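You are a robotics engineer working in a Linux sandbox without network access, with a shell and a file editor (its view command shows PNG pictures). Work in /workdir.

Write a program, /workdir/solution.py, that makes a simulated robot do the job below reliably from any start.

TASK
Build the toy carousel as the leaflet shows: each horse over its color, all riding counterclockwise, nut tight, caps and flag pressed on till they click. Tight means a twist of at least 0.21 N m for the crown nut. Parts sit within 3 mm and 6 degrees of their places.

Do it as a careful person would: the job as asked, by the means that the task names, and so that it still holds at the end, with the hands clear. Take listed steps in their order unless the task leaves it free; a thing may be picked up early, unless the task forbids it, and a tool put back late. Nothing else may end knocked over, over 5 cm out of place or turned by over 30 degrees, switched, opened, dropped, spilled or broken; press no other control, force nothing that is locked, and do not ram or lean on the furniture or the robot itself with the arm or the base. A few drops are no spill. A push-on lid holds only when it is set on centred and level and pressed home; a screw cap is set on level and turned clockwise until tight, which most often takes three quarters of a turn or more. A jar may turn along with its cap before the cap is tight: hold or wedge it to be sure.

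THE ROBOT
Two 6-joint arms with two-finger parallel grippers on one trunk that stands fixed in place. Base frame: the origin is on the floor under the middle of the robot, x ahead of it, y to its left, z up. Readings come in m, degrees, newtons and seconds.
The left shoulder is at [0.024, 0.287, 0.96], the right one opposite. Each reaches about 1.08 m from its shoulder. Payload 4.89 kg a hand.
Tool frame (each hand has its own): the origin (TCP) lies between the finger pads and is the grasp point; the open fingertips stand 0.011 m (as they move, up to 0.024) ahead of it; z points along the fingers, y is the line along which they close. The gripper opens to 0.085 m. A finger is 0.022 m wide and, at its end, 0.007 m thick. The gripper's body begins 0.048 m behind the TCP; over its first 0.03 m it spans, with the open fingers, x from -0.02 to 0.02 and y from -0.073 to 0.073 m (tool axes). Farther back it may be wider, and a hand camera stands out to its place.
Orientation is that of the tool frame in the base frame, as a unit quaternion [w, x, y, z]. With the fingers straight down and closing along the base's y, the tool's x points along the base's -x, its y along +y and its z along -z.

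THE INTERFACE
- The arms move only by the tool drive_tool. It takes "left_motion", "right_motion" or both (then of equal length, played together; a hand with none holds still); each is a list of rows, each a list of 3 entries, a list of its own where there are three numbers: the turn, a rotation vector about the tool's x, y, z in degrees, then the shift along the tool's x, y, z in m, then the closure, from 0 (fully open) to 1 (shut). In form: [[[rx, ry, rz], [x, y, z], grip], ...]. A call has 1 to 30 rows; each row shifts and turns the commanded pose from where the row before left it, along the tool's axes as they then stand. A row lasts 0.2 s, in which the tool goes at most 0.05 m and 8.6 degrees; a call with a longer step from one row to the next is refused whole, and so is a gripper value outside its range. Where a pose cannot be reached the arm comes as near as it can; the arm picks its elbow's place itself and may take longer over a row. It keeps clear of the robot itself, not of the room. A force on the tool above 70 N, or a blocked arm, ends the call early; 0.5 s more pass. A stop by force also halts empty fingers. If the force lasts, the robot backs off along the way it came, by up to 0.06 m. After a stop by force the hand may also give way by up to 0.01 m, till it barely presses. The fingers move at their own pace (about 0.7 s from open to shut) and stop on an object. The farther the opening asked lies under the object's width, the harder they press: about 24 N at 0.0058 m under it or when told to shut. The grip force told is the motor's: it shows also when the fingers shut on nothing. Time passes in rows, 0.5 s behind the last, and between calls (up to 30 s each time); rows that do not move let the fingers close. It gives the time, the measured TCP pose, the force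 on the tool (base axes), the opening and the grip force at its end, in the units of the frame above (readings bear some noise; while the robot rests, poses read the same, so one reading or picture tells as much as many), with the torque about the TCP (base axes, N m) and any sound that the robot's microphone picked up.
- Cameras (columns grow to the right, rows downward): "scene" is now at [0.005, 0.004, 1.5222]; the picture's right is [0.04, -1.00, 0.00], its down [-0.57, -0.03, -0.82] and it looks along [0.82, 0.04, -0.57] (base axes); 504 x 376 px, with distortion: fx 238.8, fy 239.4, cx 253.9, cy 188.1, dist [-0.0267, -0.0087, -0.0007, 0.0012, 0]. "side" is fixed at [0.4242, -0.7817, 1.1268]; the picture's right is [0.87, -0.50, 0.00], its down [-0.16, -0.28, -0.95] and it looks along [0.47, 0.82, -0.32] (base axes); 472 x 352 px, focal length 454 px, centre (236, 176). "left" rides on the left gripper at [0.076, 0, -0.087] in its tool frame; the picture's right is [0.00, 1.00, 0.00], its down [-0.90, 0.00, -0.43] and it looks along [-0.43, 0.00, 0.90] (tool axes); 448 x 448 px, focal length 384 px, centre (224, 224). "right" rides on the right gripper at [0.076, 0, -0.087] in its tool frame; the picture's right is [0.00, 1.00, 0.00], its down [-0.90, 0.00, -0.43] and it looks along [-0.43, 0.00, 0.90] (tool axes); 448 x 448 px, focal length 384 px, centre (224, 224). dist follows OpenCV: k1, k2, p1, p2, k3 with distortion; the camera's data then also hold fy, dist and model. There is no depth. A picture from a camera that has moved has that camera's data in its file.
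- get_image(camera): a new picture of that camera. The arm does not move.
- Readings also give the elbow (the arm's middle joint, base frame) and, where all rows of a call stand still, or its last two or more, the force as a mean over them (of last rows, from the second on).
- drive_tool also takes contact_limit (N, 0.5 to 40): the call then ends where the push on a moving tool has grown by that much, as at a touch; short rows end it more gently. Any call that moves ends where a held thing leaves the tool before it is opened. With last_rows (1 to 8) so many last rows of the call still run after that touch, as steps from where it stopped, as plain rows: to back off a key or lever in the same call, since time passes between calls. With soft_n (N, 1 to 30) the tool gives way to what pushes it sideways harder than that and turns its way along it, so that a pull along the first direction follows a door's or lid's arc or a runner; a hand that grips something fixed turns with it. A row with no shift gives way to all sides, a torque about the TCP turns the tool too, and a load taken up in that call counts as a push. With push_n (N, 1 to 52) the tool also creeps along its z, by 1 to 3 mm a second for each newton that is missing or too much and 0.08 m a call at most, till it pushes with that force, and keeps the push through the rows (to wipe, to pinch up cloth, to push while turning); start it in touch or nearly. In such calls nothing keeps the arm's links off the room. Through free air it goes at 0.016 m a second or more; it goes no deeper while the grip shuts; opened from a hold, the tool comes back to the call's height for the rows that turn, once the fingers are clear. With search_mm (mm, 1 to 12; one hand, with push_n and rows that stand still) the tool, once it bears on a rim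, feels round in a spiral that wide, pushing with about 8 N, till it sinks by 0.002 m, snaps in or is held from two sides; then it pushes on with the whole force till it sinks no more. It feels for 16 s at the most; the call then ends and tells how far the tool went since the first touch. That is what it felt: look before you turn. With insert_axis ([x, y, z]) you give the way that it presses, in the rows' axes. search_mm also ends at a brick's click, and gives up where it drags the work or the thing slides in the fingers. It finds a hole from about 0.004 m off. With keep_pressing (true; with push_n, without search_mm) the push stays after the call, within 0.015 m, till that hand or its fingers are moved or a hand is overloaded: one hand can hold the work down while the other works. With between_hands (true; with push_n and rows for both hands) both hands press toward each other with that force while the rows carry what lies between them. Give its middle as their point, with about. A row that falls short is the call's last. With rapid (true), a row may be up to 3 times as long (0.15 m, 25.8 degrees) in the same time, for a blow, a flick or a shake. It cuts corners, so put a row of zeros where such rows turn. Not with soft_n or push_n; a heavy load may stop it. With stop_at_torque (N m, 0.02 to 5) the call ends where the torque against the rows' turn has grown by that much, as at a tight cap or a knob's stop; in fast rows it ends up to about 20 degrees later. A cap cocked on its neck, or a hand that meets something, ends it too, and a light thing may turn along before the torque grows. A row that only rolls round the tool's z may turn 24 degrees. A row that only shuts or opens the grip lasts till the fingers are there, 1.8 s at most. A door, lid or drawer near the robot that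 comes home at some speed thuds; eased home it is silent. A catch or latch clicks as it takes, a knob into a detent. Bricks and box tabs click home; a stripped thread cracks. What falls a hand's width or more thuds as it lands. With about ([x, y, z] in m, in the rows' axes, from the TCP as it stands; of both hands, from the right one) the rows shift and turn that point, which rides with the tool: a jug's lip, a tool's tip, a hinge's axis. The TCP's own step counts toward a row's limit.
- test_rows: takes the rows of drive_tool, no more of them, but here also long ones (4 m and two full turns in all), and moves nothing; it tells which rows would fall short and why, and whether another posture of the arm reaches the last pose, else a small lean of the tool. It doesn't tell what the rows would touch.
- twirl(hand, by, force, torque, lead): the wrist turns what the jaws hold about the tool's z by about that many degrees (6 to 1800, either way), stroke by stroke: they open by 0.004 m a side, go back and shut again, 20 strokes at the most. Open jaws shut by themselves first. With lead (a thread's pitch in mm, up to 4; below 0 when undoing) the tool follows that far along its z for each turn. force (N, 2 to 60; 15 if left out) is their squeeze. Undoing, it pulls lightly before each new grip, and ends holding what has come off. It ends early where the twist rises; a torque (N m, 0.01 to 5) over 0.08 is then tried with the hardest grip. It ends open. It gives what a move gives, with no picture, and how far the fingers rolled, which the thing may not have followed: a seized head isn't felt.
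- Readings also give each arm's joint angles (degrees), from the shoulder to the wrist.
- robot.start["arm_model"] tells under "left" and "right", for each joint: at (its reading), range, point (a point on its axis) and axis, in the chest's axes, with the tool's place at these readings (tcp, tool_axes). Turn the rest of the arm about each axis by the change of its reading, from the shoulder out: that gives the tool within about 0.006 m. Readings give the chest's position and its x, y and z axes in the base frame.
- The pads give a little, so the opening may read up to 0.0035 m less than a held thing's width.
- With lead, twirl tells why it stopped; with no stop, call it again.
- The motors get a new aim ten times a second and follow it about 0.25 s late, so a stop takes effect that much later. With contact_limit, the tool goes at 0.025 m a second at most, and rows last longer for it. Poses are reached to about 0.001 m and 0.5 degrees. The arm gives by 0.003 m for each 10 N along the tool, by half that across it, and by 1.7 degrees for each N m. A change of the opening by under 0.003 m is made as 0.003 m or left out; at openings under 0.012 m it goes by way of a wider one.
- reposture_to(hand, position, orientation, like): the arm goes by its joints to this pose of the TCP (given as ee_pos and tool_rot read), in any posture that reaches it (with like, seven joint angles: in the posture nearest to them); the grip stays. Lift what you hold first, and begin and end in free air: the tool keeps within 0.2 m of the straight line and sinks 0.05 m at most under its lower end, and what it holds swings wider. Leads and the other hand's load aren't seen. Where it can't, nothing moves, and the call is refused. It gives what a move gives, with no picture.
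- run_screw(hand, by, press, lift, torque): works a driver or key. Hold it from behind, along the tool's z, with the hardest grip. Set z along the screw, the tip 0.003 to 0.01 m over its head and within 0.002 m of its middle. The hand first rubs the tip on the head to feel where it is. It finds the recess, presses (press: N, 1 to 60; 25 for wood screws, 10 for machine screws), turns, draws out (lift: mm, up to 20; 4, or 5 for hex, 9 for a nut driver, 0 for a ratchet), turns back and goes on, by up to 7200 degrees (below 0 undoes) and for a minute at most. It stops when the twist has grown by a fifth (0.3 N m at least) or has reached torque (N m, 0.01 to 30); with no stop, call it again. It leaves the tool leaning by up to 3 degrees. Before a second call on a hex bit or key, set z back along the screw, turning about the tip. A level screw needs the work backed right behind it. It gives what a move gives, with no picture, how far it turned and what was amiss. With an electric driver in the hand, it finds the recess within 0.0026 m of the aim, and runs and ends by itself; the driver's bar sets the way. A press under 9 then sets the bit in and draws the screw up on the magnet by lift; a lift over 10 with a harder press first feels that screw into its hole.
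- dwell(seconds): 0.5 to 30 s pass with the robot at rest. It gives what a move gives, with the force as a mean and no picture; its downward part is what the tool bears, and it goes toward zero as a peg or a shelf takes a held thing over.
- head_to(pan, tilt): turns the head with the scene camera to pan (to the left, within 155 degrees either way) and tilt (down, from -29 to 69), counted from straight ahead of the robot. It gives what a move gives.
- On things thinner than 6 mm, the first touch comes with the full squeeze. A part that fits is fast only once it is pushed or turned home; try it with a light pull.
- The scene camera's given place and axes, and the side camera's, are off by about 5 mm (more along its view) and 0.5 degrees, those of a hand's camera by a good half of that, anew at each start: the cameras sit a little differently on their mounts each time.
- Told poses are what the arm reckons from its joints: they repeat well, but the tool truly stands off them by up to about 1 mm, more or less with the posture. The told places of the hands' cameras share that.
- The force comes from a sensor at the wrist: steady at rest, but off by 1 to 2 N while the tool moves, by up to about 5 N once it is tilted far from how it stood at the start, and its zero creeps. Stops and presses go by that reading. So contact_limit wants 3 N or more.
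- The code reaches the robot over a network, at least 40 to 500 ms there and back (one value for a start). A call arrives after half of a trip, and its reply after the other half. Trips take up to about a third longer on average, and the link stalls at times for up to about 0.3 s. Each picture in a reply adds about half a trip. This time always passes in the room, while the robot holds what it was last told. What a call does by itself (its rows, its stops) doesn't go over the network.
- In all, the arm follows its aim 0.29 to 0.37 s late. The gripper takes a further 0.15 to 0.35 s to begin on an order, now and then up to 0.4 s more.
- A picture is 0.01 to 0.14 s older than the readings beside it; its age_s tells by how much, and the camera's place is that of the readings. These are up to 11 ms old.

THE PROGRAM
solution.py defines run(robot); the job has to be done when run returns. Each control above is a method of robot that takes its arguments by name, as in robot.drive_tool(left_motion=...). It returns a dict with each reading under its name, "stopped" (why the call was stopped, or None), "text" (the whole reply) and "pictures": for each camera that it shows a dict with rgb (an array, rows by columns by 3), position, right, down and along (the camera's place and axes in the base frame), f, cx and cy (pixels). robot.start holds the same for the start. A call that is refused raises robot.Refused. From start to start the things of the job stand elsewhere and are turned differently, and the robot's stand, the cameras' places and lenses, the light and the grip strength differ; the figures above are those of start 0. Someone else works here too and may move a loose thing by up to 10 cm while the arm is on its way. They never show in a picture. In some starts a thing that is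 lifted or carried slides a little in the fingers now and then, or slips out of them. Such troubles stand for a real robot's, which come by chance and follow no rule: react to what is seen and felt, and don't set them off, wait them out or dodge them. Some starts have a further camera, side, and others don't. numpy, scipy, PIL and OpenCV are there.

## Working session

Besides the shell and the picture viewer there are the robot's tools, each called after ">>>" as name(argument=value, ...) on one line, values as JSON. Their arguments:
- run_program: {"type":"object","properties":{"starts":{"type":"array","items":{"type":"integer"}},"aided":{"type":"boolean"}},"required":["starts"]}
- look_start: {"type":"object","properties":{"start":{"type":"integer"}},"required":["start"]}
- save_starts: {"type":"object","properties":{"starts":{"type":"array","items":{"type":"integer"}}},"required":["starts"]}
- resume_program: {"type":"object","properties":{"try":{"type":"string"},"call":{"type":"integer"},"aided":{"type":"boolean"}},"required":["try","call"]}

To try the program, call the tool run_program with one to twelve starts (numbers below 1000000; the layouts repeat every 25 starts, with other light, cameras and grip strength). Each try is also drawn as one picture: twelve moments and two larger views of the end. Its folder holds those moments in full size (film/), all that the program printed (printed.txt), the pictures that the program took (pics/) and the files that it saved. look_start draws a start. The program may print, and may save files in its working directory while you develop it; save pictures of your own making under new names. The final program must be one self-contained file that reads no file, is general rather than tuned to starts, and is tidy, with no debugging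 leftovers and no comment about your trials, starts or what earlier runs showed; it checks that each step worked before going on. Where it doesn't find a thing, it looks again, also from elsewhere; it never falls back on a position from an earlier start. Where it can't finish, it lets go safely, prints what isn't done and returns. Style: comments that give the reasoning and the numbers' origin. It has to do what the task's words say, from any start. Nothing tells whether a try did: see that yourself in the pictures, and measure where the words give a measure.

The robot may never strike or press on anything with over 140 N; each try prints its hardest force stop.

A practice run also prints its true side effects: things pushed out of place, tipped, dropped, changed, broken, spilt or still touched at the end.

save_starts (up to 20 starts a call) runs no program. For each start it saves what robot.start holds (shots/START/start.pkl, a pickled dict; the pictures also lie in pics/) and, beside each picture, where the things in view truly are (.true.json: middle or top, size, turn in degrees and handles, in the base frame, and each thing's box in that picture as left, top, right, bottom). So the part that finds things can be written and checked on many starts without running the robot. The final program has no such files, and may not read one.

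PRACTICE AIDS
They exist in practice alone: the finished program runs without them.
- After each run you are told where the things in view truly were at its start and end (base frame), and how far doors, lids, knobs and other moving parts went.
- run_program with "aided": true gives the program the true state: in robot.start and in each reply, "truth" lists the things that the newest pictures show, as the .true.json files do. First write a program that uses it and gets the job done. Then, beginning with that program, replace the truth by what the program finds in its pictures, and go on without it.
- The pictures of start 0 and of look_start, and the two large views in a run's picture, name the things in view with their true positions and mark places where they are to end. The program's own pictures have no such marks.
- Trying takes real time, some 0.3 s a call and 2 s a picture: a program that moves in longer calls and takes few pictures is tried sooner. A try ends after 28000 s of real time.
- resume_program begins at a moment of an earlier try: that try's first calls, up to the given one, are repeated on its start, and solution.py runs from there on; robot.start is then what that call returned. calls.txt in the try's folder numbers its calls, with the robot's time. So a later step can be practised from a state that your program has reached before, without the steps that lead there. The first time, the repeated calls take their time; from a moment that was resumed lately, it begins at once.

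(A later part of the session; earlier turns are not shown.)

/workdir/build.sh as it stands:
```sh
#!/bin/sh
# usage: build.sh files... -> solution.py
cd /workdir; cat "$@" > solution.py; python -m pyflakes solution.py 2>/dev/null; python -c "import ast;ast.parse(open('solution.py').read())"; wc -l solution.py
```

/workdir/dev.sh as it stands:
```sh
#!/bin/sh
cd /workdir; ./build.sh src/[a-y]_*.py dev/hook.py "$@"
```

```bash
cd /workdir; ./dev.sh dev/drops.py; cat dev/hook.py | head -120; cd tmp; export OMP_NUM_THREADS=1; (timeout 500 python mock.py plain 0 3 > m1.txt 2>&1 &) ; timeout 500 python mock.py moved 0 3 2>&1 | tail -20; sleep 5; tail -20 m1.txt
```

```text
2299 solution.py


# ---- DEV HOOK (not part of the final program) ----
import pickle, time as _time, copy as _copy
_print = print
np.set_printoptions(precision=1, suppress=True, linewidth=200)
_log = open('dev.txt', 'w'); _states = open('states.pkl', 'wb'); _G = dict(n=0, t=0, truth=None)
def LOG(*a): _print('%6.1f' % _G['t'], *a, file=_log, flush=True)
def _wrap(cls, name, before=None, after=None):
    f = getattr(cls, name)
    def g(self, *a, **k):
        if before: before(self, *a, **k)
        t = _time.process_time(); r = f(self, *a, **k)
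        if after: after(self, r, _time.process_time() - t, *a, **k)
        return r
    setattr(cls, name, g)
def _nm(p): return p.name + ('@' + p.disc if p.disc and p.kind != 'horse' else '')
def _true(p):
    c = [a for a in _G['truth'] or [] if p.kind in a['name'] and (p.kind not in ('horse', 'pole') or a['name'] == {'horse': 'carousel horse', 'pole': 'horse pole'}[p.kind])]
    if not c or p.pose is None: return ''
    a = min(c, key=lambda a: norm(np.array(a['centre']) - p.middle()))
    return ' E%s t%s' % ((p.middle() - a['centre']) / MM, a['tilt']) + (' y%.0f' % wrap(bearing(p.pose[:2, 0]) - a['yaw']) if p.kind in ('horse', 'deck') else '')
class _Robot:
    def __init__(s, r): s.r = r; s.start = r.start; s.Refused = r.Refused; s.calls = 0
    def __getattr__(s, name):
        def call(**k):
            r = getattr(s.r, name)(**k); s.calls += 1
            _G['t'] = r.get('time_s', _G['t'])
            if name == 'get_image': _G['truth'] = r.get('truth'); _G['pic'] = r['pictures'][k['camera']]
            extra = [l for l in r['text'].split('\n') if not l.startswith(('left_', 'right_', 'time_s', 'chest', 'head pan')) and 'joints allow' not in l and 'as much as was asked' not in l and l.strip()]
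            if name != 'get_image' and extra: LOG('   |', s.calls, name, ' / '.join(extra)[:400])
            return r
        return call
def _snap(self, view, dt, arm):
    _G['n'] += 1; w = self.world; p = dict(_G['pic']); p['png'] = cv2.imencode('.png', p.pop('rgb')[:, :, ::-1])[1]
    pickle.dump(dict(n=_G['n'], t=_G['t'], arm=arm.name, pic=p, truth=_G['truth'], eye=dict(arm.eye.__dict__), width=float(arm.read('gripper_width')), table=w.table,
                     load=arm.load and w.parts.index(arm.load), grasp=arm.grasp, parts=[dict(pose=q.pose, lost=q.lost, fallen=q.fallen, on=q.on and w.parts.index(q.on), disc=q.disc, fast=q.fast) for q in w.parts]), _states); _states.flush()
_wrap(Lookout, 'snap', after=_snap)
def _look0(self, arm, *c): _G['before'] = {p: p.pose for p in self.world.parts}; _G['grasp'] = arm.grasp
def _look(self, view, dt, arm, *c):
    out = []
    for p, f in view.fits.items():
        d = (p.middle() - put(_G['before'][p], p.shape.middle[None])[0]) / MM if p is not arm.load else (arm.grasp[:3, 3] - _G['grasp'][:3, 3]) / MM
        out.append('%s%s s%.2f h%.2f n%d d%s l%.1f%s%s' % ('*' if p is arm.load else '', _nm(p), f.support, f.share, f.count, d, lean(p.pose), _true(p), ' LOST' if p.lost else ''))
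    LOG('  look#%d' % _G['n'], arm.name[0], 'c%d' % self.robot.calls, '%.1fs' % dt, ' ; '.join(out))
_wrap(Lookout, 'look', _look0, _look)
_wrap(Lookout, 'found', after=lambda s, r, dt, p, T: LOG('  found#%d' % _G['n'], _nm(p), T[:3, 3] / MM, 'lean %.0f' % lean(T), _true(p)))
_wrap(Lookout, 'adjust', after=lambda s, r, dt, arm: LOG('adjust', arm.name, turn_of(arm.eye.error), arm.eye.error[:3, 3] / MM, s.world.deck.pose[:3, 3] / MM, _true(s.world.deck)))
_wrap(Lookout, 'find', lambda s, p: LOG('FIND', _nm(p)))
_wrap(Lookout, 'rod_top', after=lambda s, r, dt, v: LOG('    rod', (r - put(s.world.deck.pose, ROD_END.height * UP[None])[0]) / MM) if v and s.world.canopy.on and _G.get('rod') != _G['n'] and not _G.update(rod=_G['n']) else 0)
_wrap(Job, 'choose', after=lambda s, r, dt, k, l: LOG('PLAN', r[0].part.name, r[1], r[0].arm.name, 'cost %.1f' % r[0].cost, 'relay' * r[0].is_relay, 'tilt %.0f/%.0f' % (180 - lean(r[0].part.pose @ inv(r[0].grasp)), 180 - lean(r[0].to @ inv(r[0].grasp))), '%.1fs' % dt))
_wrap(Job, 'put_down', lambda s, a, to: LOG('  PUT DOWN', a.load.name, to[:3, 3] / MM)); _wrap(Job, 'true_up', after=lambda s, r, dt, k: LOG('TRUE UP', r)); _wrap(Job, 'set_right', after=lambda s, r, dt, p: r and LOG('SET RIGHT', _nm(p))); _wrap(Job, 'pick', after=lambda s, r, dt, m: LOG('  picked w%.1f' % (m.arm.width / MM)))
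for _n in ('press', 'tighten'): _wrap(Job, _n, lambda s, p, n=_n: LOG(n.upper(), _nm(p)))
def _lower0(s, arm, seat, entry, tool): _G['low'] = (seat, entry, arm)
_wrap(Job, 'lower', _lower0, lambda s, r, *a: _G.update(low=None))
def _play(arm, r, dt, poses=(), rest=2, touch=None):
    if _G.get('low') and touch:
        seat, entry, _ = _G['low']; T = arm.measured() @ arm.grasp
        LOG('    down%d' % touch, 'touch' if r else 'free', 'h %.1f' % ((T[2, 3] - seat[2, 3]) / MM), 'xy-entry', (T[:2, 3] - entry[:2, 3]) / MM, 'xy-seat', (T[:2, 3] - seat[:2, 3]) / MM, 'F', arm.read('wrist_force'))
    elif _G.get('low') and len(poses) == 16 and not touch:
        seat, entry, _ = _G['low']; T = arm.measured() @ arm.grasp; LOG('    wiggle h %.1f' % ((T[2, 3] - seat[2, 3]) / MM), 'F', arm.read('wrist_force'))
    elif rest == 3 or (touch and r): LOG('    push' if rest == 3 else '    touch', 'z %.1f' % (arm.measured()[2, 3] / MM), 'F', arm.read('wrist_force'))
_wrap(Arm, 'play', after=_play)
_wrap(Arm, 'feel_for_hole', after=lambda a, r, dt: LOG('    search h %.1f' % (a.height(_G['low'][0]) / MM)))
def print(*a, **k):
    _print(*a, **k)
    if 'file' not in k: LOG('PRINT', *a)
_run = run
def run(robot):
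    _G['robot'] = r = _Robot(robot); _run(r); LOG('END cpu %.0f' % _time.process_time())
    for c in ('scene', 'side'):
        try: t = robot.get_image(camera=c).get('truth'); pickle.dump(t, open(f'end_{c}.pkl', 'wb'))
        except Exception: pass
Traceback (most recent call last):
  File "/workdir/tmp/mock.py", line 18, in <module>
    LYING=(0,90,0); RESTS=dict(column=[shift(),pitch(90)],pole=[pitch(90)],horse=[shift(),pose((90,0,0)),pose((-90,0,0))],cap=[shift(),pitch(90),pitch(180)],nut=[shift(),pitch(90),pitch(180)],flag=FLAG_RESTS,canopy=[shift()])
                                       ^^^^^
NameError: name 'shift' is not defined
```

```bash
cd /workdir/tmp; cat mock.py | head -90; cat m1.txt; cat dat.py | head -30
```

```text
"""planning-only mock: python mock.py mode first last   (mode: plain | moved | drop:<kind>)"""
import sys,io,contextlib
from dat import *
class Refused(Exception): pass
class Fake:
    Refused=Refused
    def __init__(s,n):
        s.start=lay.robot(n).start; s.r={k:v for k,v in s.start.items() if k!='pictures'}; s.r.update(text='',stopped=None); s.T={h:Arm(s,h).aim for h in('left','right')}; s.block=0; s.t=0
    def drive_tool(s,**k):
        for h in s.T:
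            for t,p,g in k.get(h+'_motion',[]):
                assert norm(np.array(t))<8.6 and norm(np.array(p))<0.05,(t,p)
                s.T[h]=s.T[h]@pose(t,p); s.t+=0.2; s.r[h+'_gripper_width']=max(s.block,0.085*(1-g))
            s.r[h+'_ee_pos']=s.T[h][:3,3]; s.r[h+'_tool_rot']=np.roll(Rotation.from_matrix(s.T[h][:3,:3]).as_quat(),1)
        s.t+=0.9; return dict(s.r)
    def dwell(s,seconds): return s.r
    def twirl(s,**k): return dict(s.r,stopped='torque asked for')
LYING=(0,90,0); RESTS=dict(column=[shift(),pitch(90)],pole=[pitch(90)],horse=[shift(),pose((90,0,0)),pose((-90,0,0))],cap=[shift(),pitch(90),pitch(180)],nut=[shift(),pitch(90),pitch(180)],flag=FLAG_RESTS,canopy=[shift()])
def free(w,p,T,gap=0.012):
    P=w.posts(p); q=p.posts(T)
    return (norm(q[:,None,:2]-P[:,:2])-q[:,None,3]-P[:,3]).min()>gap and 0.57<T[0,3]<1.05 and abs(T[1,3])<0.5
def trial(n,mode,seed=0,verbose=False):
    rng=np.random.default_rng(n*100+seed); r=Fake(n); j=Job(r); w=j.world; lo=j.lookout; log=[]
    src=lay.layout(globals(),n); w.bare[(w.cells[...,0]>0.56)&(w.cells[...,0]<1.05)&(abs(w.cells[...,1])<0.55)]=True
    hs=[p for p in src if p.kind=='horse']; rng.shuffle(hs)
    for p in w.parts:
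        c=[q for q in (hs if p.kind=='horse' else src) if q.kind==p.kind]
        if c: p.pose=c[0].pose; p.lost=False; (hs if p.kind=='horse' else src).remove(c[0])
    for p,hole in zip(w.kind('pole'),RACK_HOLES): p.pose,p.on,p.lost=w.rack.pose@hole,w.rack,False
    def scatter(p,rests,around=None,reach=0.12):
        for _ in range(2000):
            xy=rng.uniform((0.58,-0.4),(1.0,0.4)) if around is None else around+rng.uniform(-reach,reach,2)
            T=set_down(p.shape,spin(rng.uniform(0,360))@rests[rng.integers(len(rests))],np.r_[xy,w.table])
            if free(w,p,T,0.025 if around is None else 0.002) and (around is not None or p.kind not in('flag','nut') or xy[0]<0.83 and xy[1]>-0.02): p.pose=T; p.lost=False; return
    for p in w.parts:
        if p.pose is None: scatter(p,RESTS[p.kind][:5 if p.kind=='flag' else 1])
    if mode=='moved':
        for _ in range(500):
            a=rng.uniform(0,6.3); T=moved(w.deck.pose,np.r_[np.cos(a),np.sin(a),0]*rng.uniform(0.06,0.1))
            if free(w,w.deck,T,0.005) and T[0,3]<0.9: w.deck.pose=T; break
    lo.survey=lambda:None; lo.inspect=lambda p:None
    def look(arm,*c):
        if arm.load: w.relocate(arm.load,arm.aim@arm.grasp)
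        return types.SimpleNamespace(tool=arm.aim,fits={})
    lo.look=look; lo.rod_top=lambda v:put(w.deck.pose,ROD_END.height*UP[None])[0]
    def find(p):
        if p.kind=='pole': p.pose=set_down(p.shape,pose(LYING),np.r_[p.pose[:2,3],w.table])
        p.lost=p.fallen=False
    lo.find=find
    def lower(arm,seat,entry,tool): arm.play(arm.line(seat@inv(arm.grasp))); return True
    j.lower=lower
    def push(arm,p,most,travel):
        if most>30 or mode=='press' and 0: r.r['text']='heard snap'; arm.note(r.r); r.r['text']=''; p.fast=True
    j.push=push
    on=Arm.nudge
    for a in w.arms: a.nudge=(lambda a:lambda by,step=ROW_SHIFT,touch=None:on(a,by,step) or bool(touch))(a)
    orf=j.reach_for
    def reach_for(m):
        r.block=0; orf(m); r.block=m.width
        log.append('%s%s:%s%.0f'%(m.part.kind[:3],'~'*m.is_relay,m.arm.name[0],m.cost))
    j.reach_for=reach_for
    ot=j.tighten
    def tighten(nut): ot(nut); nut.fast=True; nut.pose=w.set_on(nut)
    j.tighten=tighten
    oi=j.insert; state=dict(k=rng.integers(len(w.kind(mode[5:]))) if mode.startswith('drop') else -1)
    def insert(arm,to):
        p=arm.load
        if mode=='drop:'+p.kind:
            state['k']-=1
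            if state['k']==-1:
                arm.load=None; s=rng.uniform()**2; scatter(p,RESTS[p.kind],(1-s)*arm.origin[0][:2,3]+s*to[:2,3],0.1); p.disc=None
                arm.play(arm.through(w.climb(arm,arm.aim,0.12)[1:],arm.aim))
                log.append('DROP(%.2f,%.2f,l%.0f,h%.0f)'%(*p.pose[:2,3],lean(p.pose),bearing(p.pose[:2,2 if 45<lean(p.pose)<135 else 0]))); raise Trouble('dropped')
        oi(arm,to)
    j.insert=insert
    d0=w.deck.pose[:2,3].copy(); out=io.StringIO(); t=time.process_time(); ok=True
    with contextlib.redirect_stdout(out):
        try: j.build()
        except Trouble as e: ok=False
        j.finish()
    tr=[l for l in dict.fromkeys(out.getvalue().split('\n')) if l.startswith('Trouble') and 'dropped' not in l]
    odd=[l for l in log if '~' in l or 'DROP' in l or 'dec' in l or int(l.split(':')[1][1:])>9]
    if verbose or not ok or tr or mode!='plain' and 0: print(n,seed,'OK ' if ok else 'FAIL','deck',d0,'->',w.deck.pose[:2,3]-d0,'t%.0f cpu%.0f'%(r.t,time.process_time()-t),' '.join(odd),tr,flush=True)
    return ok,j
if __name__=='__main__':
    mode=sys.argv[1]; res=[trial(n%25,mode,n//25,len(sys.argv)>4)[0] for n in range(int(sys.argv[2]),int(sys.argv[3]))]; print(mode,sum(res),'of',len(res))
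import pickle,sys,types,glob,time
sys.path.insert(0,'/workdir/tmp'); import lay
import numpy as np,cv2
SRC=sorted(glob.glob('/workdir/src/[a-y]_*.py'))
open('/workdir/tmp/all_src.py','w').write(''.join(open(f).read() for f in SRC))
exec(compile(open('/workdir/tmp/all_src.py').read(),'/workdir/tmp/all_src.py','exec'))
np.set_printoptions(precision=2,suppress=True,linewidth=170)
def load(s,run='009'):
    L=pickle.load(open(f'/workdir/runs/{run}_start{s}/log.pkl','rb'))
    eyes={h:Eye() for h in('left','right')}
    for e in L:
        p=e['pic']; p['rgb']=cv2.imdecode(p['png'],1)[:,:,::-1]; e['view']=v=View(p,eyes[e['arm']],e['width']); v.eye.note(e['tool'],v.told)
    for h in eyes:
        eyes[h].learn_table([e for e in L if e['arm']==h][1]['view'].rgb)
    return L,eyes
def montage(ims,cols,out='/workdir/tmp/a.png',scale=1,rot=True):
    ims=[np.clip(i,0,255).astype(np.uint8) for i in ims]; ims=[np.dstack([i]*3) if i.ndim==2 else i for i in ims]
    ims=[cv2.resize(i[::-1,::-1,::-1] if rot else i[:,:,::-1],None,fx=scale,fy=scale,interpolation=cv2.INTER_AREA if scale<1 else cv2.INTER_CUBIC) for i in ims]
    while len(ims)%cols: ims.append(np.zeros_like(ims[0]))
    cv2.imwrite(out,np.vstack([np.hstack(ims[i:i+cols]) for i in range(0,len(ims),cols)]))
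RGB=dict(table=(150,190,150),white=(255,255,255),wood=(190,140,80),yellow=(255,230,0),red=(220,0,0),pink=(255,120,200),blue=(0,60,255),green=(0,130,0),dark=(40,40,40))
def labelled(v):
    return v.odds@np.array([RGB[c] for c in PALETTE],float)+(1-v.odds.sum(-1))[...,None]*(0,255,255)
def drawn(v,shape,T,others=(),size=400,pad=14):
    o=Outline(v,shape,T,list(others),2.5); c=v.project(put(T,shape.corners)); lo,hi=np.maximum(c.min(0),0)-pad,np.minimum(c.max(0),447)+pad; m=(lo+hi)/2; k=size/(hi-lo).max()
    A=np.array([[k,0,size/2-k*m[0]],[0,k,size/2-k*m[1]]]); im=cv2.warpAffine(v.rgb,A,(size,size),flags=cv2.INTER_CUBIC).clip(0,255).astype(np.uint8)
    for p,f,w in zip(o.expected,o.found,o.clear):
        p=(p*k+A[:,2]); f=f*k+A[:,2]; good=w>0.5 and norm(p-f)<1.5*k
        cv2.circle(im,tuple((p*16).astype(int)),20,(0,255,255) if good else (255,0,255),-1,cv2.LINE_AA,4)
    return im
```

```bash
cd /workdir/tmp; export OMP_NUM_THREADS=1; cat m1.txt; pgrep -af mock.py; (sleep 3; timeout 300 python mock.py plain 4 10 > m1.txt 2>&1 &) ; timeout 300 python mock.py moved 0 6 2>&1 | tail -20; sleep 5; tail -20 m1.txt
```

```text
6191 timeout 500 python mock.py plain 0 3
0 0 FAIL deck [0.76 0.13] -> [0. 0.] t520 cpu28  ['Trouble: no way was found to bring a flag to its place']
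moved 5 of 6
plain 6 of 6
```

>>> run_program(starts=[43,44,45,46,47,48], aided=true)

```text
start 43: the program ran to its end; ended at 2078 s after 679 calls; force stops 0; side effects: none; picture: runs/018_start43/film.png
truly, at the start (base frame, m): carousel deck middle [0.825, 0.083, 0.843], turned -80.0 degrees; center column middle [0.642, 0.415, 0.792], turned 156.0 degrees; horse pole middle [0.927, -0.079, 0.799], turned 180.0 degrees; carousel horse middle [0.717, -0.129, 0.772], turned -92.0 degrees; horse pole middle [0.927, -0.127, 0.799], turned 180.0 degrees; carousel horse middle [0.825, -0.094, 0.772], turned -100.0 degrees; horse pole middle [0.927, -0.175, 0.799], turned 180.0 degrees; carousel horse middle [0.638, -0.128, 0.772], turned 126.0 degrees; horse pole middle [0.927, -0.223, 0.799], turned 180.0 degrees; carousel horse middle [0.762, -0.177, 0.772], turned -84.0 degrees; horse pole middle [0.927, -0.271, 0.799], turned 180.0 degrees; carousel horse middle [0.864, -0.231, 0.772], turned 69.0 degrees; striped canopy middle [0.816, 0.428, 0.768], turned 73.0 degrees; pole cap middle [0.868, -0.119, 0.748], turned -164.0 degrees; pole cap middle [0.674, 0.006, 0.748], turned 54.0 degrees; pole cap middle [0.733, -0.291, 0.748], turned 86.0 degrees
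truly, at the end (base frame, m): carousel deck middle [0.824, 0.083, 0.843], turned -80.0 degrees; center column middle [0.823, 0.083, 0.822], turned -77.0 degrees; horse pole middle [0.874, 0.135, 0.804], turned 142.0 degrees; carousel horse middle [0.753, 0.07, 0.816], turned -80.0 degrees; horse pole middle [0.753, 0.07, 0.804], turned -140.0 degrees; carousel horse middle [0.815, 0.011, 0.816], turned -9.0 degrees; horse pole middle [0.788, 0.145, 0.804], turned -122.0 degrees; carousel horse middle [0.889, 0.051, 0.816], turned 64.0 degrees; horse pole middle [0.814, 0.011, 0.804], turned -159.0 degrees; carousel horse middle [0.874, 0.135, 0.816], turned 146.0 degrees; carousel horse middle [0.787, 0.145, 0.817], turned -153.0 degrees; striped canopy middle [0.824, 0.083, 0.892], turned -79.0 degrees; pole cap middle [0.786, 0.144, 0.857], turned -39.0 degrees; crown nut middle [0.824, 0.083, 0.926], turned 12.0 degrees; carousel flag middle [0.81, 0.203, 0.749], turned 90.0 degrees
Trouble: dropped on purpose
Trouble: dropped on purpose
Trouble: dropped on purpose
Trouble: no way was found to bring a flag to its place
Trouble: no way was found to bring a flag to its place
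Trouble: no way was found to bring a flag to its place
Trouble: no way was found to bring a flag to its place
Trouble: no way was found to bring a flag to its place
Trouble: no way was found to bring a flag to its place
Trouble: no way was found to bring a flag to its place
Trouble: no way was found to bring a flag to its place
Trouble: no way was found to bring a flag to its place
Trouble: no way was found to bring a flag to its place
Trouble: no way was found to bring a flag to its place
Trouble: no way was found to bring a flag to its place
Giving up: no way was found to bring a flag to its place
Not done: flag (1 of 1).

start 44: the program ran to its end; ended at 2144 s after 870 calls; force stops 0; side effects: none; picture: runs/018_start44/film.png
truly, at the start (base frame, m): carousel deck middle [0.817, 0.051, 0.843], turned -95.0 degrees; center column middle [0.693, 0.243, 0.792], turned -106.0 degrees; horse pole middle [0.915, -0.18, 0.799], turned 178.0 degrees; carousel horse middle [0.713, -0.182, 0.772], turned -75.0 degrees; horse pole middle [0.914, -0.228, 0.799], turned 178.0 degrees; carousel horse middle [0.823, -0.135, 0.772], turned -101.0 degrees; horse pole middle [0.912, -0.276, 0.799], turned 178.0 degrees; carousel horse middle [0.776, -0.294, 0.772], turned 96.0 degrees; horse pole middle [0.91, -0.324, 0.799], turned 178.0 degrees; carousel horse middle [0.829, -0.383, 0.772], turned -113.0 degrees; horse pole middle [0.908, -0.372, 0.799], turned 178.0 degrees; carousel horse middle [0.835, -0.235, 0.772], turned 60.0 degrees; striped canopy middle [0.859, 0.298, 0.768], turned 174.0 degrees; pole cap middle [0.633, -0.334, 0.748], turned 161.0 degrees; pole cap middle [0.677, 0.015, 0.748], turned -167.0 degrees; pole cap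 middle [0.726, -0.119, 0.748], turned 86.0 degrees
truly, at the end (base frame, m): carousel deck middle [0.817, 0.051, 0.843], turned -95.0 degrees; center column middle [0.817, 0.05, 0.822], turned -107.0 degrees; horse pole middle [0.746, 0.057, 0.804], turned -166.0 degrees; carousel horse middle [0.746, 0.057, 0.816], turned -96.0 degrees; horse pole middle [0.789, -0.016, 0.804], turned -164.0 degrees; carousel horse middle [0.789, -0.016, 0.816], turned -23.0 degrees; carousel horse middle [0.872, 0.003, 0.816], turned 49.0 degrees; horse pole middle [0.871, 0.004, 0.804], turned 179.0 degrees; carousel horse middle [0.879, 0.088, 0.816], turned 121.0 degrees; carousel horse middle [0.8, 0.122, 0.816], turned 114.0 degrees; striped canopy middle [0.816, 0.051, 0.892], turned 158.0 degrees; carousel flag middle [0.771, 0.459, 0.749], turned -68.0 degrees
Trouble: dropped on purpose
Trouble: dropped on purpose
Trouble: dropped on purpose
Trouble: dropped on purpose
Trouble: dropped on purpose
Trouble: the nut was not found
Trouble: the nut was not found
Trouble: the nut was not found
Trouble: the nut was not found
Trouble: the nut was not found
Trouble: the nut was not found
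Trouble: the nut was not found
Trouble: the nut was not found
Trouble: the nut was not found
Trouble: the nut was not found
Trouble: the nut was not found
Giving up: the nut was not found
Not done: nut (1 of 1).
Not done: flag (1 of 1).

start 45: the program ran to its end; ended at 2024 s after 783 calls; force stops 0; side effects: none; picture: runs/018_start45/film.png
truly, at the start (base frame, m): carousel deck middle [0.849, 0.065, 0.843], turned -108.0 degrees; center column middle [0.66, 0.375, 0.792], turned 107.0 degrees; horse pole middle [0.904, -0.137, 0.799], turned -172.0 degrees; carousel horse middle [0.624, -0.081, 0.772], turned -90.0 degrees; horse pole middle [0.91, -0.184, 0.799], turned -172.0 degrees; carousel horse middle [0.765, -0.191, 0.772], turned -90.0 degrees; horse pole middle [0.917, -0.232, 0.799], turned -172.0 degrees; carousel horse middle [0.674, -0.226, 0.772], turned 109.0 degrees; horse pole middle [0.924, -0.279, 0.799], turned -172.0 degrees; carousel horse middle [0.844, -0.389, 0.772], turned -96.0 degrees; horse pole middle [0.931, -0.327, 0.799], turned -172.0 degrees; carousel horse middle [0.744, -0.283, 0.772], turned 93.0 degrees; striped canopy middle [0.86, 0.345, 0.768], turned -165.0 degrees; pole cap middle [0.639, -0.402, 0.748], turned -64.0 degrees; pole cap middle [0.784, -0.348, 0.748], turned 161.0 degrees; pole cap middle [0.675, 0.057, 0.748], turned 68.0 degrees
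truly, at the end (base frame, m): carousel deck middle [0.81, 0.087, 0.843], turned -108.0 degrees; center column middle [0.81, 0.087, 0.822], turned 73.0 degrees; horse pole middle [0.741, 0.108, 0.804], turned 131.0 degrees; carousel horse middle [0.741, 0.108, 0.816], turned -110.0 degrees; carousel horse middle [0.77, 0.028, 0.816], turned -35.0 degrees; horse pole middle [0.809, 0.159, 0.804], turned -120.0 degrees; carousel horse middle [0.877, 0.112, 0.817], turned 109.0 degrees; carousel horse middle [0.809, 0.16, 0.816], turned -179.0 degrees; striped canopy middle [0.81, 0.086, 0.892], turned 173.0 degrees; crown nut middle [0.81, 0.087, 0.926], turned -16.0 degrees; carousel flag middle [0.808, 0.079, 0.958], turned -108.0 degrees
Trouble: dropped on purpose
Trouble: dropped on purpose
Trouble: dropped on purpose
Trouble: dropped on purpose
Trouble: dropped on purpose
Trouble: the white horse slipped out of the fingers
Trouble: dropped on purpose
Trouble: dropped on purpose
Trouble: dropped on purpose
Trouble: dropped on purpose

start 46: the program ran to its end; ended at 2318 s after 804 calls; force stops 0; side effects: none; picture: runs/018_start46/film.png
truly, at the start (base frame, m): carousel deck middle [0.816, 0.059, 0.843], turned -91.0 degrees; center column middle [0.638, 0.256, 0.792], turned -21.0 degrees; horse pole middle [0.925, -0.144, 0.799], turned 176.0 degrees; carousel horse middle [0.748, -0.204, 0.772], turned -93.0 degrees; horse pole middle [0.922, -0.192, 0.799], turned 176.0 degrees; carousel horse middle [0.768, -0.109, 0.772], turned -112.0 degrees; horse pole middle [0.918, -0.24, 0.799], turned 176.0 degrees; carousel horse middle [0.789, -0.346, 0.772], turned 111.0 degrees; horse pole middle [0.915, -0.288, 0.799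], turned 176.0 degrees; carousel horse middle [0.835, -0.365, 0.772], turned -86.0 degrees; horse pole middle [0.912, -0.336, 0.799], turned 176.0 degrees; carousel horse middle [0.854, -0.154, 0.772], turned 97.0 degrees; striped canopy middle [0.848, 0.364, 0.768], turned 84.0 degrees; pole cap middle [0.628, -0.092, 0.748], turned 173.0 degrees; pole cap middle [0.666, 0.021, 0.748], turned -26.0 degrees; pole cap middle [0.643, -0.223, 0.748], turned 103.0 degrees
truly, at the end (base frame, m): carousel deck middle [0.816, 0.059, 0.843], turned -91.0 degrees; center column middle [0.816, 0.059, 0.822], turned -74.0 degrees; horse pole middle [0.744, 0.06, 0.804], turned 25.0 degrees; carousel horse middle [0.743, 0.06, 0.816], turned -91.0 degrees; horse pole middle [0.793, -0.009, 0.804], turned -179.0 degrees; carousel horse middle [0.793, -0.009, 0.816], turned -19.0 degrees; carousel horse middle [0.874, 0.016, 0.816], turned 53.0 degrees; horse pole middle [0.874, 0.016, 0.804], turned -177.0 degrees; carousel horse middle [0.875, 0.102, 0.816], turned 127.0 degrees; carousel horse middle [0.792, 0.128, 0.817], turned -166.0 degrees; striped canopy middle [0.816, 0.059, 0.892], turned -20.0 degrees; pole cap middle [0.793, -0.009, 0.857], turned -157.0 degrees; crown nut middle [0.816, 0.059, 0.926], turned 108.0 degrees; carousel flag middle [0.816, 0.051, 0.958], turned -91.0 degrees
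Trouble: dropped on purpose
Trouble: dropped on purpose
Trouble: dropped on purpose
Trouble: dropped on purpose
Trouble: dropped on purpose
Trouble: dropped on purpose
Trouble: no way was found to bring a cap to its place
Trouble: dropped on purpose
Trouble: dropped on purpose
Trouble: the fingers missed the nut
Trouble: dropped on purpose

start 47: the program ran to its end; ended at 1688 s after 616 calls; force stops 0; side effects: none; picture: runs/018_start47/film.png
truly, at the start (base frame, m): carousel deck middle [0.837, 0.077, 0.843], turned -86.0 degrees; center column middle [0.657, 0.413, 0.792], turned 50.0 degrees; horse pole middle [0.953, -0.074, 0.799], turned 174.0 degrees; carousel horse middle [0.698, -0.113, 0.772], turned -61.0 degrees; horse pole middle [0.948, -0.122, 0.799], turned 174.0 degrees; carousel horse middle [0.802, -0.107, 0.772], turned -113.0 degrees; horse pole middle [0.943, -0.17, 0.799], turned 174.0 degrees; carousel horse middle [0.777, -0.279, 0.772], turned 106.0 degrees; horse pole middle [0.938, -0.217, 0.799], turned 174.0 degrees; carousel horse middle [0.824, -0.3, 0.772], turned -90.0 degrees; horse pole middle [0.932, -0.265, 0.799], turned 174.0 degrees; carousel horse middle [0.866, -0.107, 0.772], turned 82.0 degrees; striped canopy middle [0.828, 0.445, 0.768], turned 95.0 degrees; pole cap middle [0.701, -0.233, 0.748], turned -122.0 degrees; pole cap middle [0.876, -0.352, 0.748], turned 21.0 degrees; pole cap middle [0.856, -0.234, 0.748], turned -12.0 degrees
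truly, at the end (base frame, m): carousel deck middle [0.836, 0.077, 0.843], turned -86.0 degrees; center column middle [0.836, 0.078, 0.822], turned 26.0 degrees; horse pole middle [0.892, 0.124, 0.804], turned 151.0 degrees; carousel horse middle [0.764, 0.072, 0.816], turned -86.0 degrees; horse pole middle [0.808, 0.144, 0.804], turned -128.0 degrees; carousel horse middle [0.82, 0.007, 0.816], turned -31.0 degrees; horse pole middle [0.764, 0.072, 0.804], turned 123.0 degrees; carousel horse middle [0.899, 0.041, 0.817], turned 59.0 degrees; carousel horse middle [0.892, 0.125, 0.816], turned 129.0 degrees; horse pole middle [0.898, 0.04, 0.804], turned 179.0 degrees; carousel horse middle [0.807, 0.143, 0.817], turned -159.0 degrees; striped canopy middle [0.828, 0.445, 0.768], turned 95.0 degrees; pole cap middle [0.819, 0.007, 0.857], turned -77.0 degrees; pole cap middle [0.892, 0.124, 0.857], turned 81.0 degrees; pole cap middle [0.943, -0.001, 0.748], turned 30.0 degrees; pole cap middle [0.898, 0.041, 0.858], turned -71.0 degrees
Trouble: dropped on purpose
Trouble: dropped on purpose
Trouble: dropped on purpose
Trouble: dropped on purpose
Trouble: dropped on purpose
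Trouble: dropped on purpose
Trouble: no way was found to bring a cap to its place
Trouble: no way was found to bring a cap to its place
Trouble: no way was found to bring a cap to its place
Trouble: no way was found to bring a cap to its place
Trouble: no way was found to bring a cap to its place
Trouble: no way was found to bring a cap to its place
Trouble: no way was found to bring a cap to its place
Trouble: no way was found to bring a cap to its place
Trouble: no way was found to bring a cap to its place
Giving up: no way was found to bring a cap to its place
Not done: cap (1 of 5).
Not done: canopy (1 of 1).
Not done: nut (1 of 1).
Not done: flag (1 of 1).

start 48: the program ran to its end; ended at 1553 s after 606 calls; force stops 0; side effects: none; picture: runs/018_start48/film.png
truly, at the start (base frame, m): carousel deck middle [0.861, -0.116, 0.843], turned 8.0 degrees; center column middle [0.632, -0.187, 0.792], turned -174.0 degrees; horse pole middle [0.953, -0.292, 0.799], turned -154.0 degrees; carousel horse middle [0.693, -0.343, 0.772], turned -59.0 degrees; horse pole middle [0.975, -0.335, 0.799], turned -154.0 degrees; carousel horse middle [0.862, -0.294, 0.772], turned -103.0 degrees; horse pole middle [0.996, -0.378, 0.799], turned -154.0 degrees; carousel horse middle [0.787, -0.336, 0.772], turned 87.0 degrees; horse pole middle [1.017, -0.421, 0.799], turned -154.0 degrees; carousel horse middle [0.845, -0.509, 0.772], turned -95.0 degrees; horse pole middle [1.038, -0.464, 0.799], turned -154.0 degrees; carousel horse middle [0.794, -0.448, 0.772], turned 94.0 degrees; striped canopy middle [0.854, 0.244, 0.768], turned 114.0 degrees; pole cap middle [0.662, -0.062, 0.748], turned 59.0 degrees; pole cap middle [0.704, -0.225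, 0.748], turned -77.0 degrees; pole cap middle [0.72, -0.467, 0.748], turned -5.0 degrees
truly, at the end (base frame, m): carousel deck middle [0.861, -0.116, 0.843], turned 8.0 degrees; center column middle [0.862, -0.116, 0.822], turned 170.0 degrees; horse pole middle [0.932, -0.129, 0.804], turned -132.0 degrees; carousel horse middle [0.871, -0.188, 0.816], turned 7.0 degrees; carousel horse middle [0.933, -0.128, 0.816], turned 80.0 degrees; horse pole middle [0.871, -0.188, 0.804], turned -133.0 degrees; carousel horse middle [0.894, -0.052, 0.816], turned 152.0 degrees; carousel horse middle [0.809, -0.066, 0.817], turned -136.0 degrees; horse pole middle [0.797, -0.148, 0.804], turned 114.0 degrees; carousel horse middle [0.797, -0.148, 0.816], turned -65.0 degrees; striped canopy middle [0.862, -0.116, 0.892], turned 9.0 degrees; pole cap middle [0.797, -0.148, 0.857], turned -22.0 degrees; pole cap middle [0.871, -0.188, 0.857], turned -131.0 degrees; crown nut middle [0.861, -0.116, 0.926], turned -115.0 degrees; carousel flag middle [0.87, -0.115, 0.958], turned 8.0 degrees
Trouble: dropped on purpose
Trouble: dropped on purpose
Trouble: dropped on purpose
Trouble: dropped on purpose
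Trouble: dropped on purpose
Trouble: stopped in row 4 (right hand): the held thing left the tool; the commanded pose is now the measured one
```

```bash
cd /workdir; cat g.sh; for s in 43 44; do echo == $s; ./g.sh 018_start$s 0 200 | head -60; done
```

```text
#!/bin/sh
# recovery events of a run
grep -E "DROP|PRINT|FIND|tumbled|MAKE ROOM|PUT DOWN|relay|LOST|  found#" /workdir/runs/$1/dev.txt | awk -v t=${2:-100} '$1>t' | sed 's/  */ /g; s/deck s[^;]*; //' | cut -c1-${3:-150}
== 43
 5.9 found#1 deck [823.8 84.7 738.7] lean 0 E[-1.2 1.7 -1.3] t0 y0
 39.7 found#9 rack [ 927.1 -175.3 739.4] lean 0 
 39.7 found#9 pink horse [ 717.3 -128.4 739.4] lean 0 E[0.3 0.1 0. ] t0 y1
 39.7 found#9 blue horse [824.9 -93.3 739.4] lean 0 E[-0.1 0.2 0. ] t0 y-0
 39.7 found#9 yellow horse [ 638.8 -129. 739.4] lean 0 E[ 0.5 -0.6 0. ] t0 y0
 39.7 found#9 green horse [ 762.1 -176.9 739.4] lean 0 E[ 0.2 -0.4 0. ] t0 y0
 39.7 found#9 white horse [ 864.5 -231.7 739.4] lean 0 E[ 0.7 -0.2 0. ] t0 y0
 39.7 found#9 nut [642. 68. 739.4] lean 0 
 39.7 found#9 cap [674.3 5.4 739.4] lean 0 E[ 0.3 -0.6 -0.4] t0
 39.7 found#9 cap [ 772.2 -331.2 739.4] lean 0 E[ 39.2 -40.2 -0.4] t0
 39.7 found#9 cap [ 732.9 -291.6 739.4] lean 0 E[-0.1 -0.6 -0.4] t0
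 39.7 found#9 cap [1050.9 -176.9 739.4] lean 0 E[182.9 -57.9 -0.4] t0
 39.7 found#9 cap [ 867.7 -119.5 739.4] lean 0 E[-0.3 -0.5 -0.4] t0
 53.9 found#10 deck [829.9 86.5 739.4] lean 0 E[ 4.9 3.5 -0.6] t0 y0
 97.5 found#20 canopy [816.1 428.1 740.4] lean 0 E[0.1 0.1 0.1] t0
 97.5 found#20 column [641.7 415.2 740.4] lean 0 E[-0.3 0.2 0.9] t0
 97.5 found#20 flag [825.9 220.8 750.1] lean 92 
 117.0 DROP column row 8 of 13 [792.8 259.9 864.6]
 117.0 PRINT Trouble: dropped on purpose
 121.6 FIND column
 126.1 found#22 flag [802.8 197.9 750.2] lean 91 
 142.6 tumbled#25 3 s0.98 a0.65 g0.84 h1.00 [797.6 257. 758.5] l90 6s
 142.6 found#25 column [797.6 257. 758.5] lean 90 E[-0.3 -0.7 0.4] t90
 142.6 PLAN column None left cost 9.6 relay tilt 0/0 7.1s
 170.9 PUT DOWN column [609.8 174.5 759.5]
 184.8 FIND column
 205.5 tumbled#31 3 s0.99 a0.69 g0.90 h1.00 [710.8 205.9 758.4] l90 6s
 205.5 found#31 column [610.4 175.1 758.4] lean 90 E[ 0.6 -0.5 0.4] t90
 205.5 PLAN column None left cost 10.9 relay tilt 45/45 0.9s
 227.8 PUT DOWN column [650. 170. 740.4]
 515.0 DROP yellow horse row 7 of 16 [748.2 -76.3 844.2]
 515.0 PRINT Trouble: dropped on purpose
 519.6 FIND yellow horse
 546.6 tumbled#56 3 s0.94 a0.63 g0.72 h1.00 [ 701.3 -102.4 747.6] l90 23s
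 546.6 found#56 yellow horse [ 701.3 -102.4 747.6] lean 90 E[-0.2 0.3 -0.5] t90 y0
 810.6 PLAN yellow horse yellow right cost 16.5 relay tilt 53/38 6.4s
 839.1 PUT DOWN yellow horse [659.6 -79.7 740.4]
1254.2 DROP canopy row 10 of 17 [856.3 186.4 959.5]
1254.2 PRINT Trouble: dropped on purpose
1259.0 FIND canopy
1263.3 look#103 l c479 2.0s flag s0.00 h1.00 n75 d[0. 0. 0.] l91.1 LOST
1278.7 tumbled#106 3 s0.83 a0.55 g0.58 h1.00 [851.2 190.1 808.6] l41 4s
1278.7 found#106 canopy [851.2 190.1 808.6] lean 41 E[ 0.1 -0. 0.5] t41
1278.7 FIND deck
1286.7 found#107 deck [823.6 82.7 740.4] lean 0 E[-0.4 -0.3 0.4] t0 y144
1286.7 FIND flag
1310.3 tumbled#111 3 s0.52 a0.29 g0.96 h1.00 [794.9 11.1 813.9] l60 10s
1341.2 tumbled#114 3 s0.44 a0.29 g1.00 h0.91 [798.9 15.6 783.3] l122 9s
1381.2 found#117 flag [788.2 195. 750.1] lean 91 
1381.2 PLAN canopy None left cost 6.6 relay tilt 11/30 1.7s
1399.2 PUT DOWN canopy [ 710. -140. 740.4]
1741.9 MAKE ROOM flag None 0s
1741.9 PRINT Trouble: no way was found to bring a flag to its place
1741.9 FIND flag
1765.0 tumbled#138 3 s0.92 a0.63 g0.75 h1.00 [788.3 194.7 750.2] l90 9s
1765.0 found#138 flag [788.3 194.7 750.2] lean 90 
1765.0 MAKE ROOM flag None 0s
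1765.0 PRINT Trouble: no way was found to bring a flag to its place
1765.0 FIND flag
1795.5 tumbled#142 3 s0.94 a0.62 g0.75 h1.00 [788.2 194.8 749.9] l90 9s
== 44
 5.4 found#1 deck [825.4 46.3 735.4] lean 0 E[ 8.4 -4.7 -4.6] t0 y-0
 35.1 found#9 rack [ 912. -277.6 739.9] lean 0 
 35.1 found#9 pink horse [ 713.3 -182. 739.9] lean 0 E[ 0.4 -0.5 0.5] t0 y0
 35.1 found#9 blue horse [ 824. -135.2 739.9] lean 0 E[ 0.9 -0.6 0.5] t0 y-0
 35.1 found#9 yellow horse [ 776.1 -295.3 739.9] lean 0 E[ 0. -0.8 0.5] t0 y0
 35.1 found#9 green horse [ 829.5 -383.4 739.9] lean 0 E[ 0.3 -0.8 0.5] t0 y0
 35.1 found#9 white horse [ 834.6 -236.8 739.9] lean 0 E[-0.2 -1.4 0.5] t0 y-0
 35.1 found#9 cap [ 633.4 -334.4 739.9] lean 0 E[ 0.4 -0.4 0.1] t0
 35.1 found#9 cap [677.5 14.4 739.9] lean 0 E[ 0.5 -0.6 0.1] t0
 35.1 found#9 cap [ 653.8 -146.2 739.9] lean 0 E[-72.2 -27.2 0.1] t0
 35.1 found#9 cap [ 726.1 -119.8 739.9] lean 0 E[ 0.1 -0.8 0.1] t0
 35.1 found#9 cap [1079.8 -174.8 739.9] lean 0 E[353.8 -55.8 0.1] t0
 49.2 found#10 deck [811.4 48.2 739.9] lean 0 E[-5.6 -2.8 -0.1] t0 y-0
 89.7 found#20 canopy [859.6 295.7 739.6] lean 0 E[ 0.6 -2.3 -0.7] t0
 89.7 found#20 column [691.7 242. 739.6] lean 0 E[-1.3 -1. 0.1] t0
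 89.7 found#20 flag [786.8 473.8 749.1] lean 91 
 89.7 found#20 nut [694.8 378.7 739.6] lean 0 
 106.7 DROP column row 4 of 12 [747.2 198. 808. ]
 106.7 PRINT Trouble: dropped on purpose
 111.1 FIND column
 129.7 tumbled#25 3 s0.97 a0.61 g0.92 h1.00 [732. 211.9 739.8] l0 6s
 129.7 found#25 column [732. 211.9 739.6] lean 0 E[-1. -1.1 0.1] t0
 381.9 DROP yellow horse row 11 of 14 [869.4 -36.3 868.9]
 381.9 PRINT Trouble: dropped on purpose
 386.3 FIND yellow horse
 411.5 tumbled#49 3 s0.90 a0.58 g0.54 h0.99 [ 830.1 -169.2 748.2] l69 23s
 411.5 found#49 yellow horse [ 830.1 -169.2 748.2] lean 69 E[0.5 0.1 1. ] t68 y-1
 577.9 PLAN green horse green right cost 6.5 relay tilt 0/0 8.1s
 604.4 PUT DOWN green horse [640.5 100.1 739.6]
 642.1 DROP green horse row 5 of 22 [638.5 98. 882.2]
 642.1 PRINT Trouble: dropped on purpose
 646.5 FIND green horse
 670.0 tumbled#66 3 s0.96 a0.71 g0.76 h1.00 [607.2 45.2 747.5] l90 22s
 670.0 found#66 green horse [607.2 45.2 747.5] lean 90 E[-1. -1.4 -0.5] t90 y-0
 670.0 PLAN green horse green left cost 16.8 relay tilt 53/38 6.4s
 712.0 PUT DOWN green horse [630.5 -59.9 739.6]
 771.0 PLAN yellow horse yellow right cost 19.2 relay tilt 21/0 7.6s
 799.5 PUT DOWN yellow horse [597.4 -59.3 749.1]
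 812.5 FIND yellow horse
 836.9 tumbled#77 3 s0.97 a0.68 g0.82 h1.00 [598.1 -59.2 748.5] l90 25s
 836.9 found#77 yellow horse [598.1 -59.2 748.5] lean 90 E[ 0.7 -0.4 0.5] t90 y-0
 836.9 PLAN yellow horse yellow right cost 16.5 relay tilt 45/45 7.1s
 880.1 PUT DOWN yellow horse [629.6 -59.7 740.6]
1117.0 DROP cap@blue row 5 of 12 [ 707.6 -254.6 786.3]
1117.0 PRINT Trouble: dropped on purpose
1121.4 FIND cap@blue
1140.3 tumbled#97 3 s1.00 a0.79 g0.92 h1.00 [ 687.6 -272.4 741. ] l0 3s
1140.3 found#97 cap@blue [ 687.6 -272.4 739.9] lean 0 E[ 0.6 -0.4 0.1] t0
1324.0 DROP nut row 9 of 12 [828.2 159.1 901.3]
1324.0 PRINT Trouble: dropped on purpose
1328.3 FIND nut
1355.2 tumbled#115 3 s0.00 a0.00 g0.00 h0.00 [836.1 104.6 737.7] l15 3s
1398.1 PRINT Trouble: the nut was not found
1398.1 FIND nut
1431.0 tumbled#130 3 s0.00 a0.00 g0.00 h0.00 [835.7 104.4 737.7] l15 3s
1472.5 PRINT Trouble: the nut was not found
1472.5 FIND nut
1506.0 tumbled#145 3 s0.00 a0.00 g0.00 h0.00 [834.9 104.2 737.2] l15 3s
1547.1 PRINT Trouble: the nut was not found
1547.1 FIND nut
```

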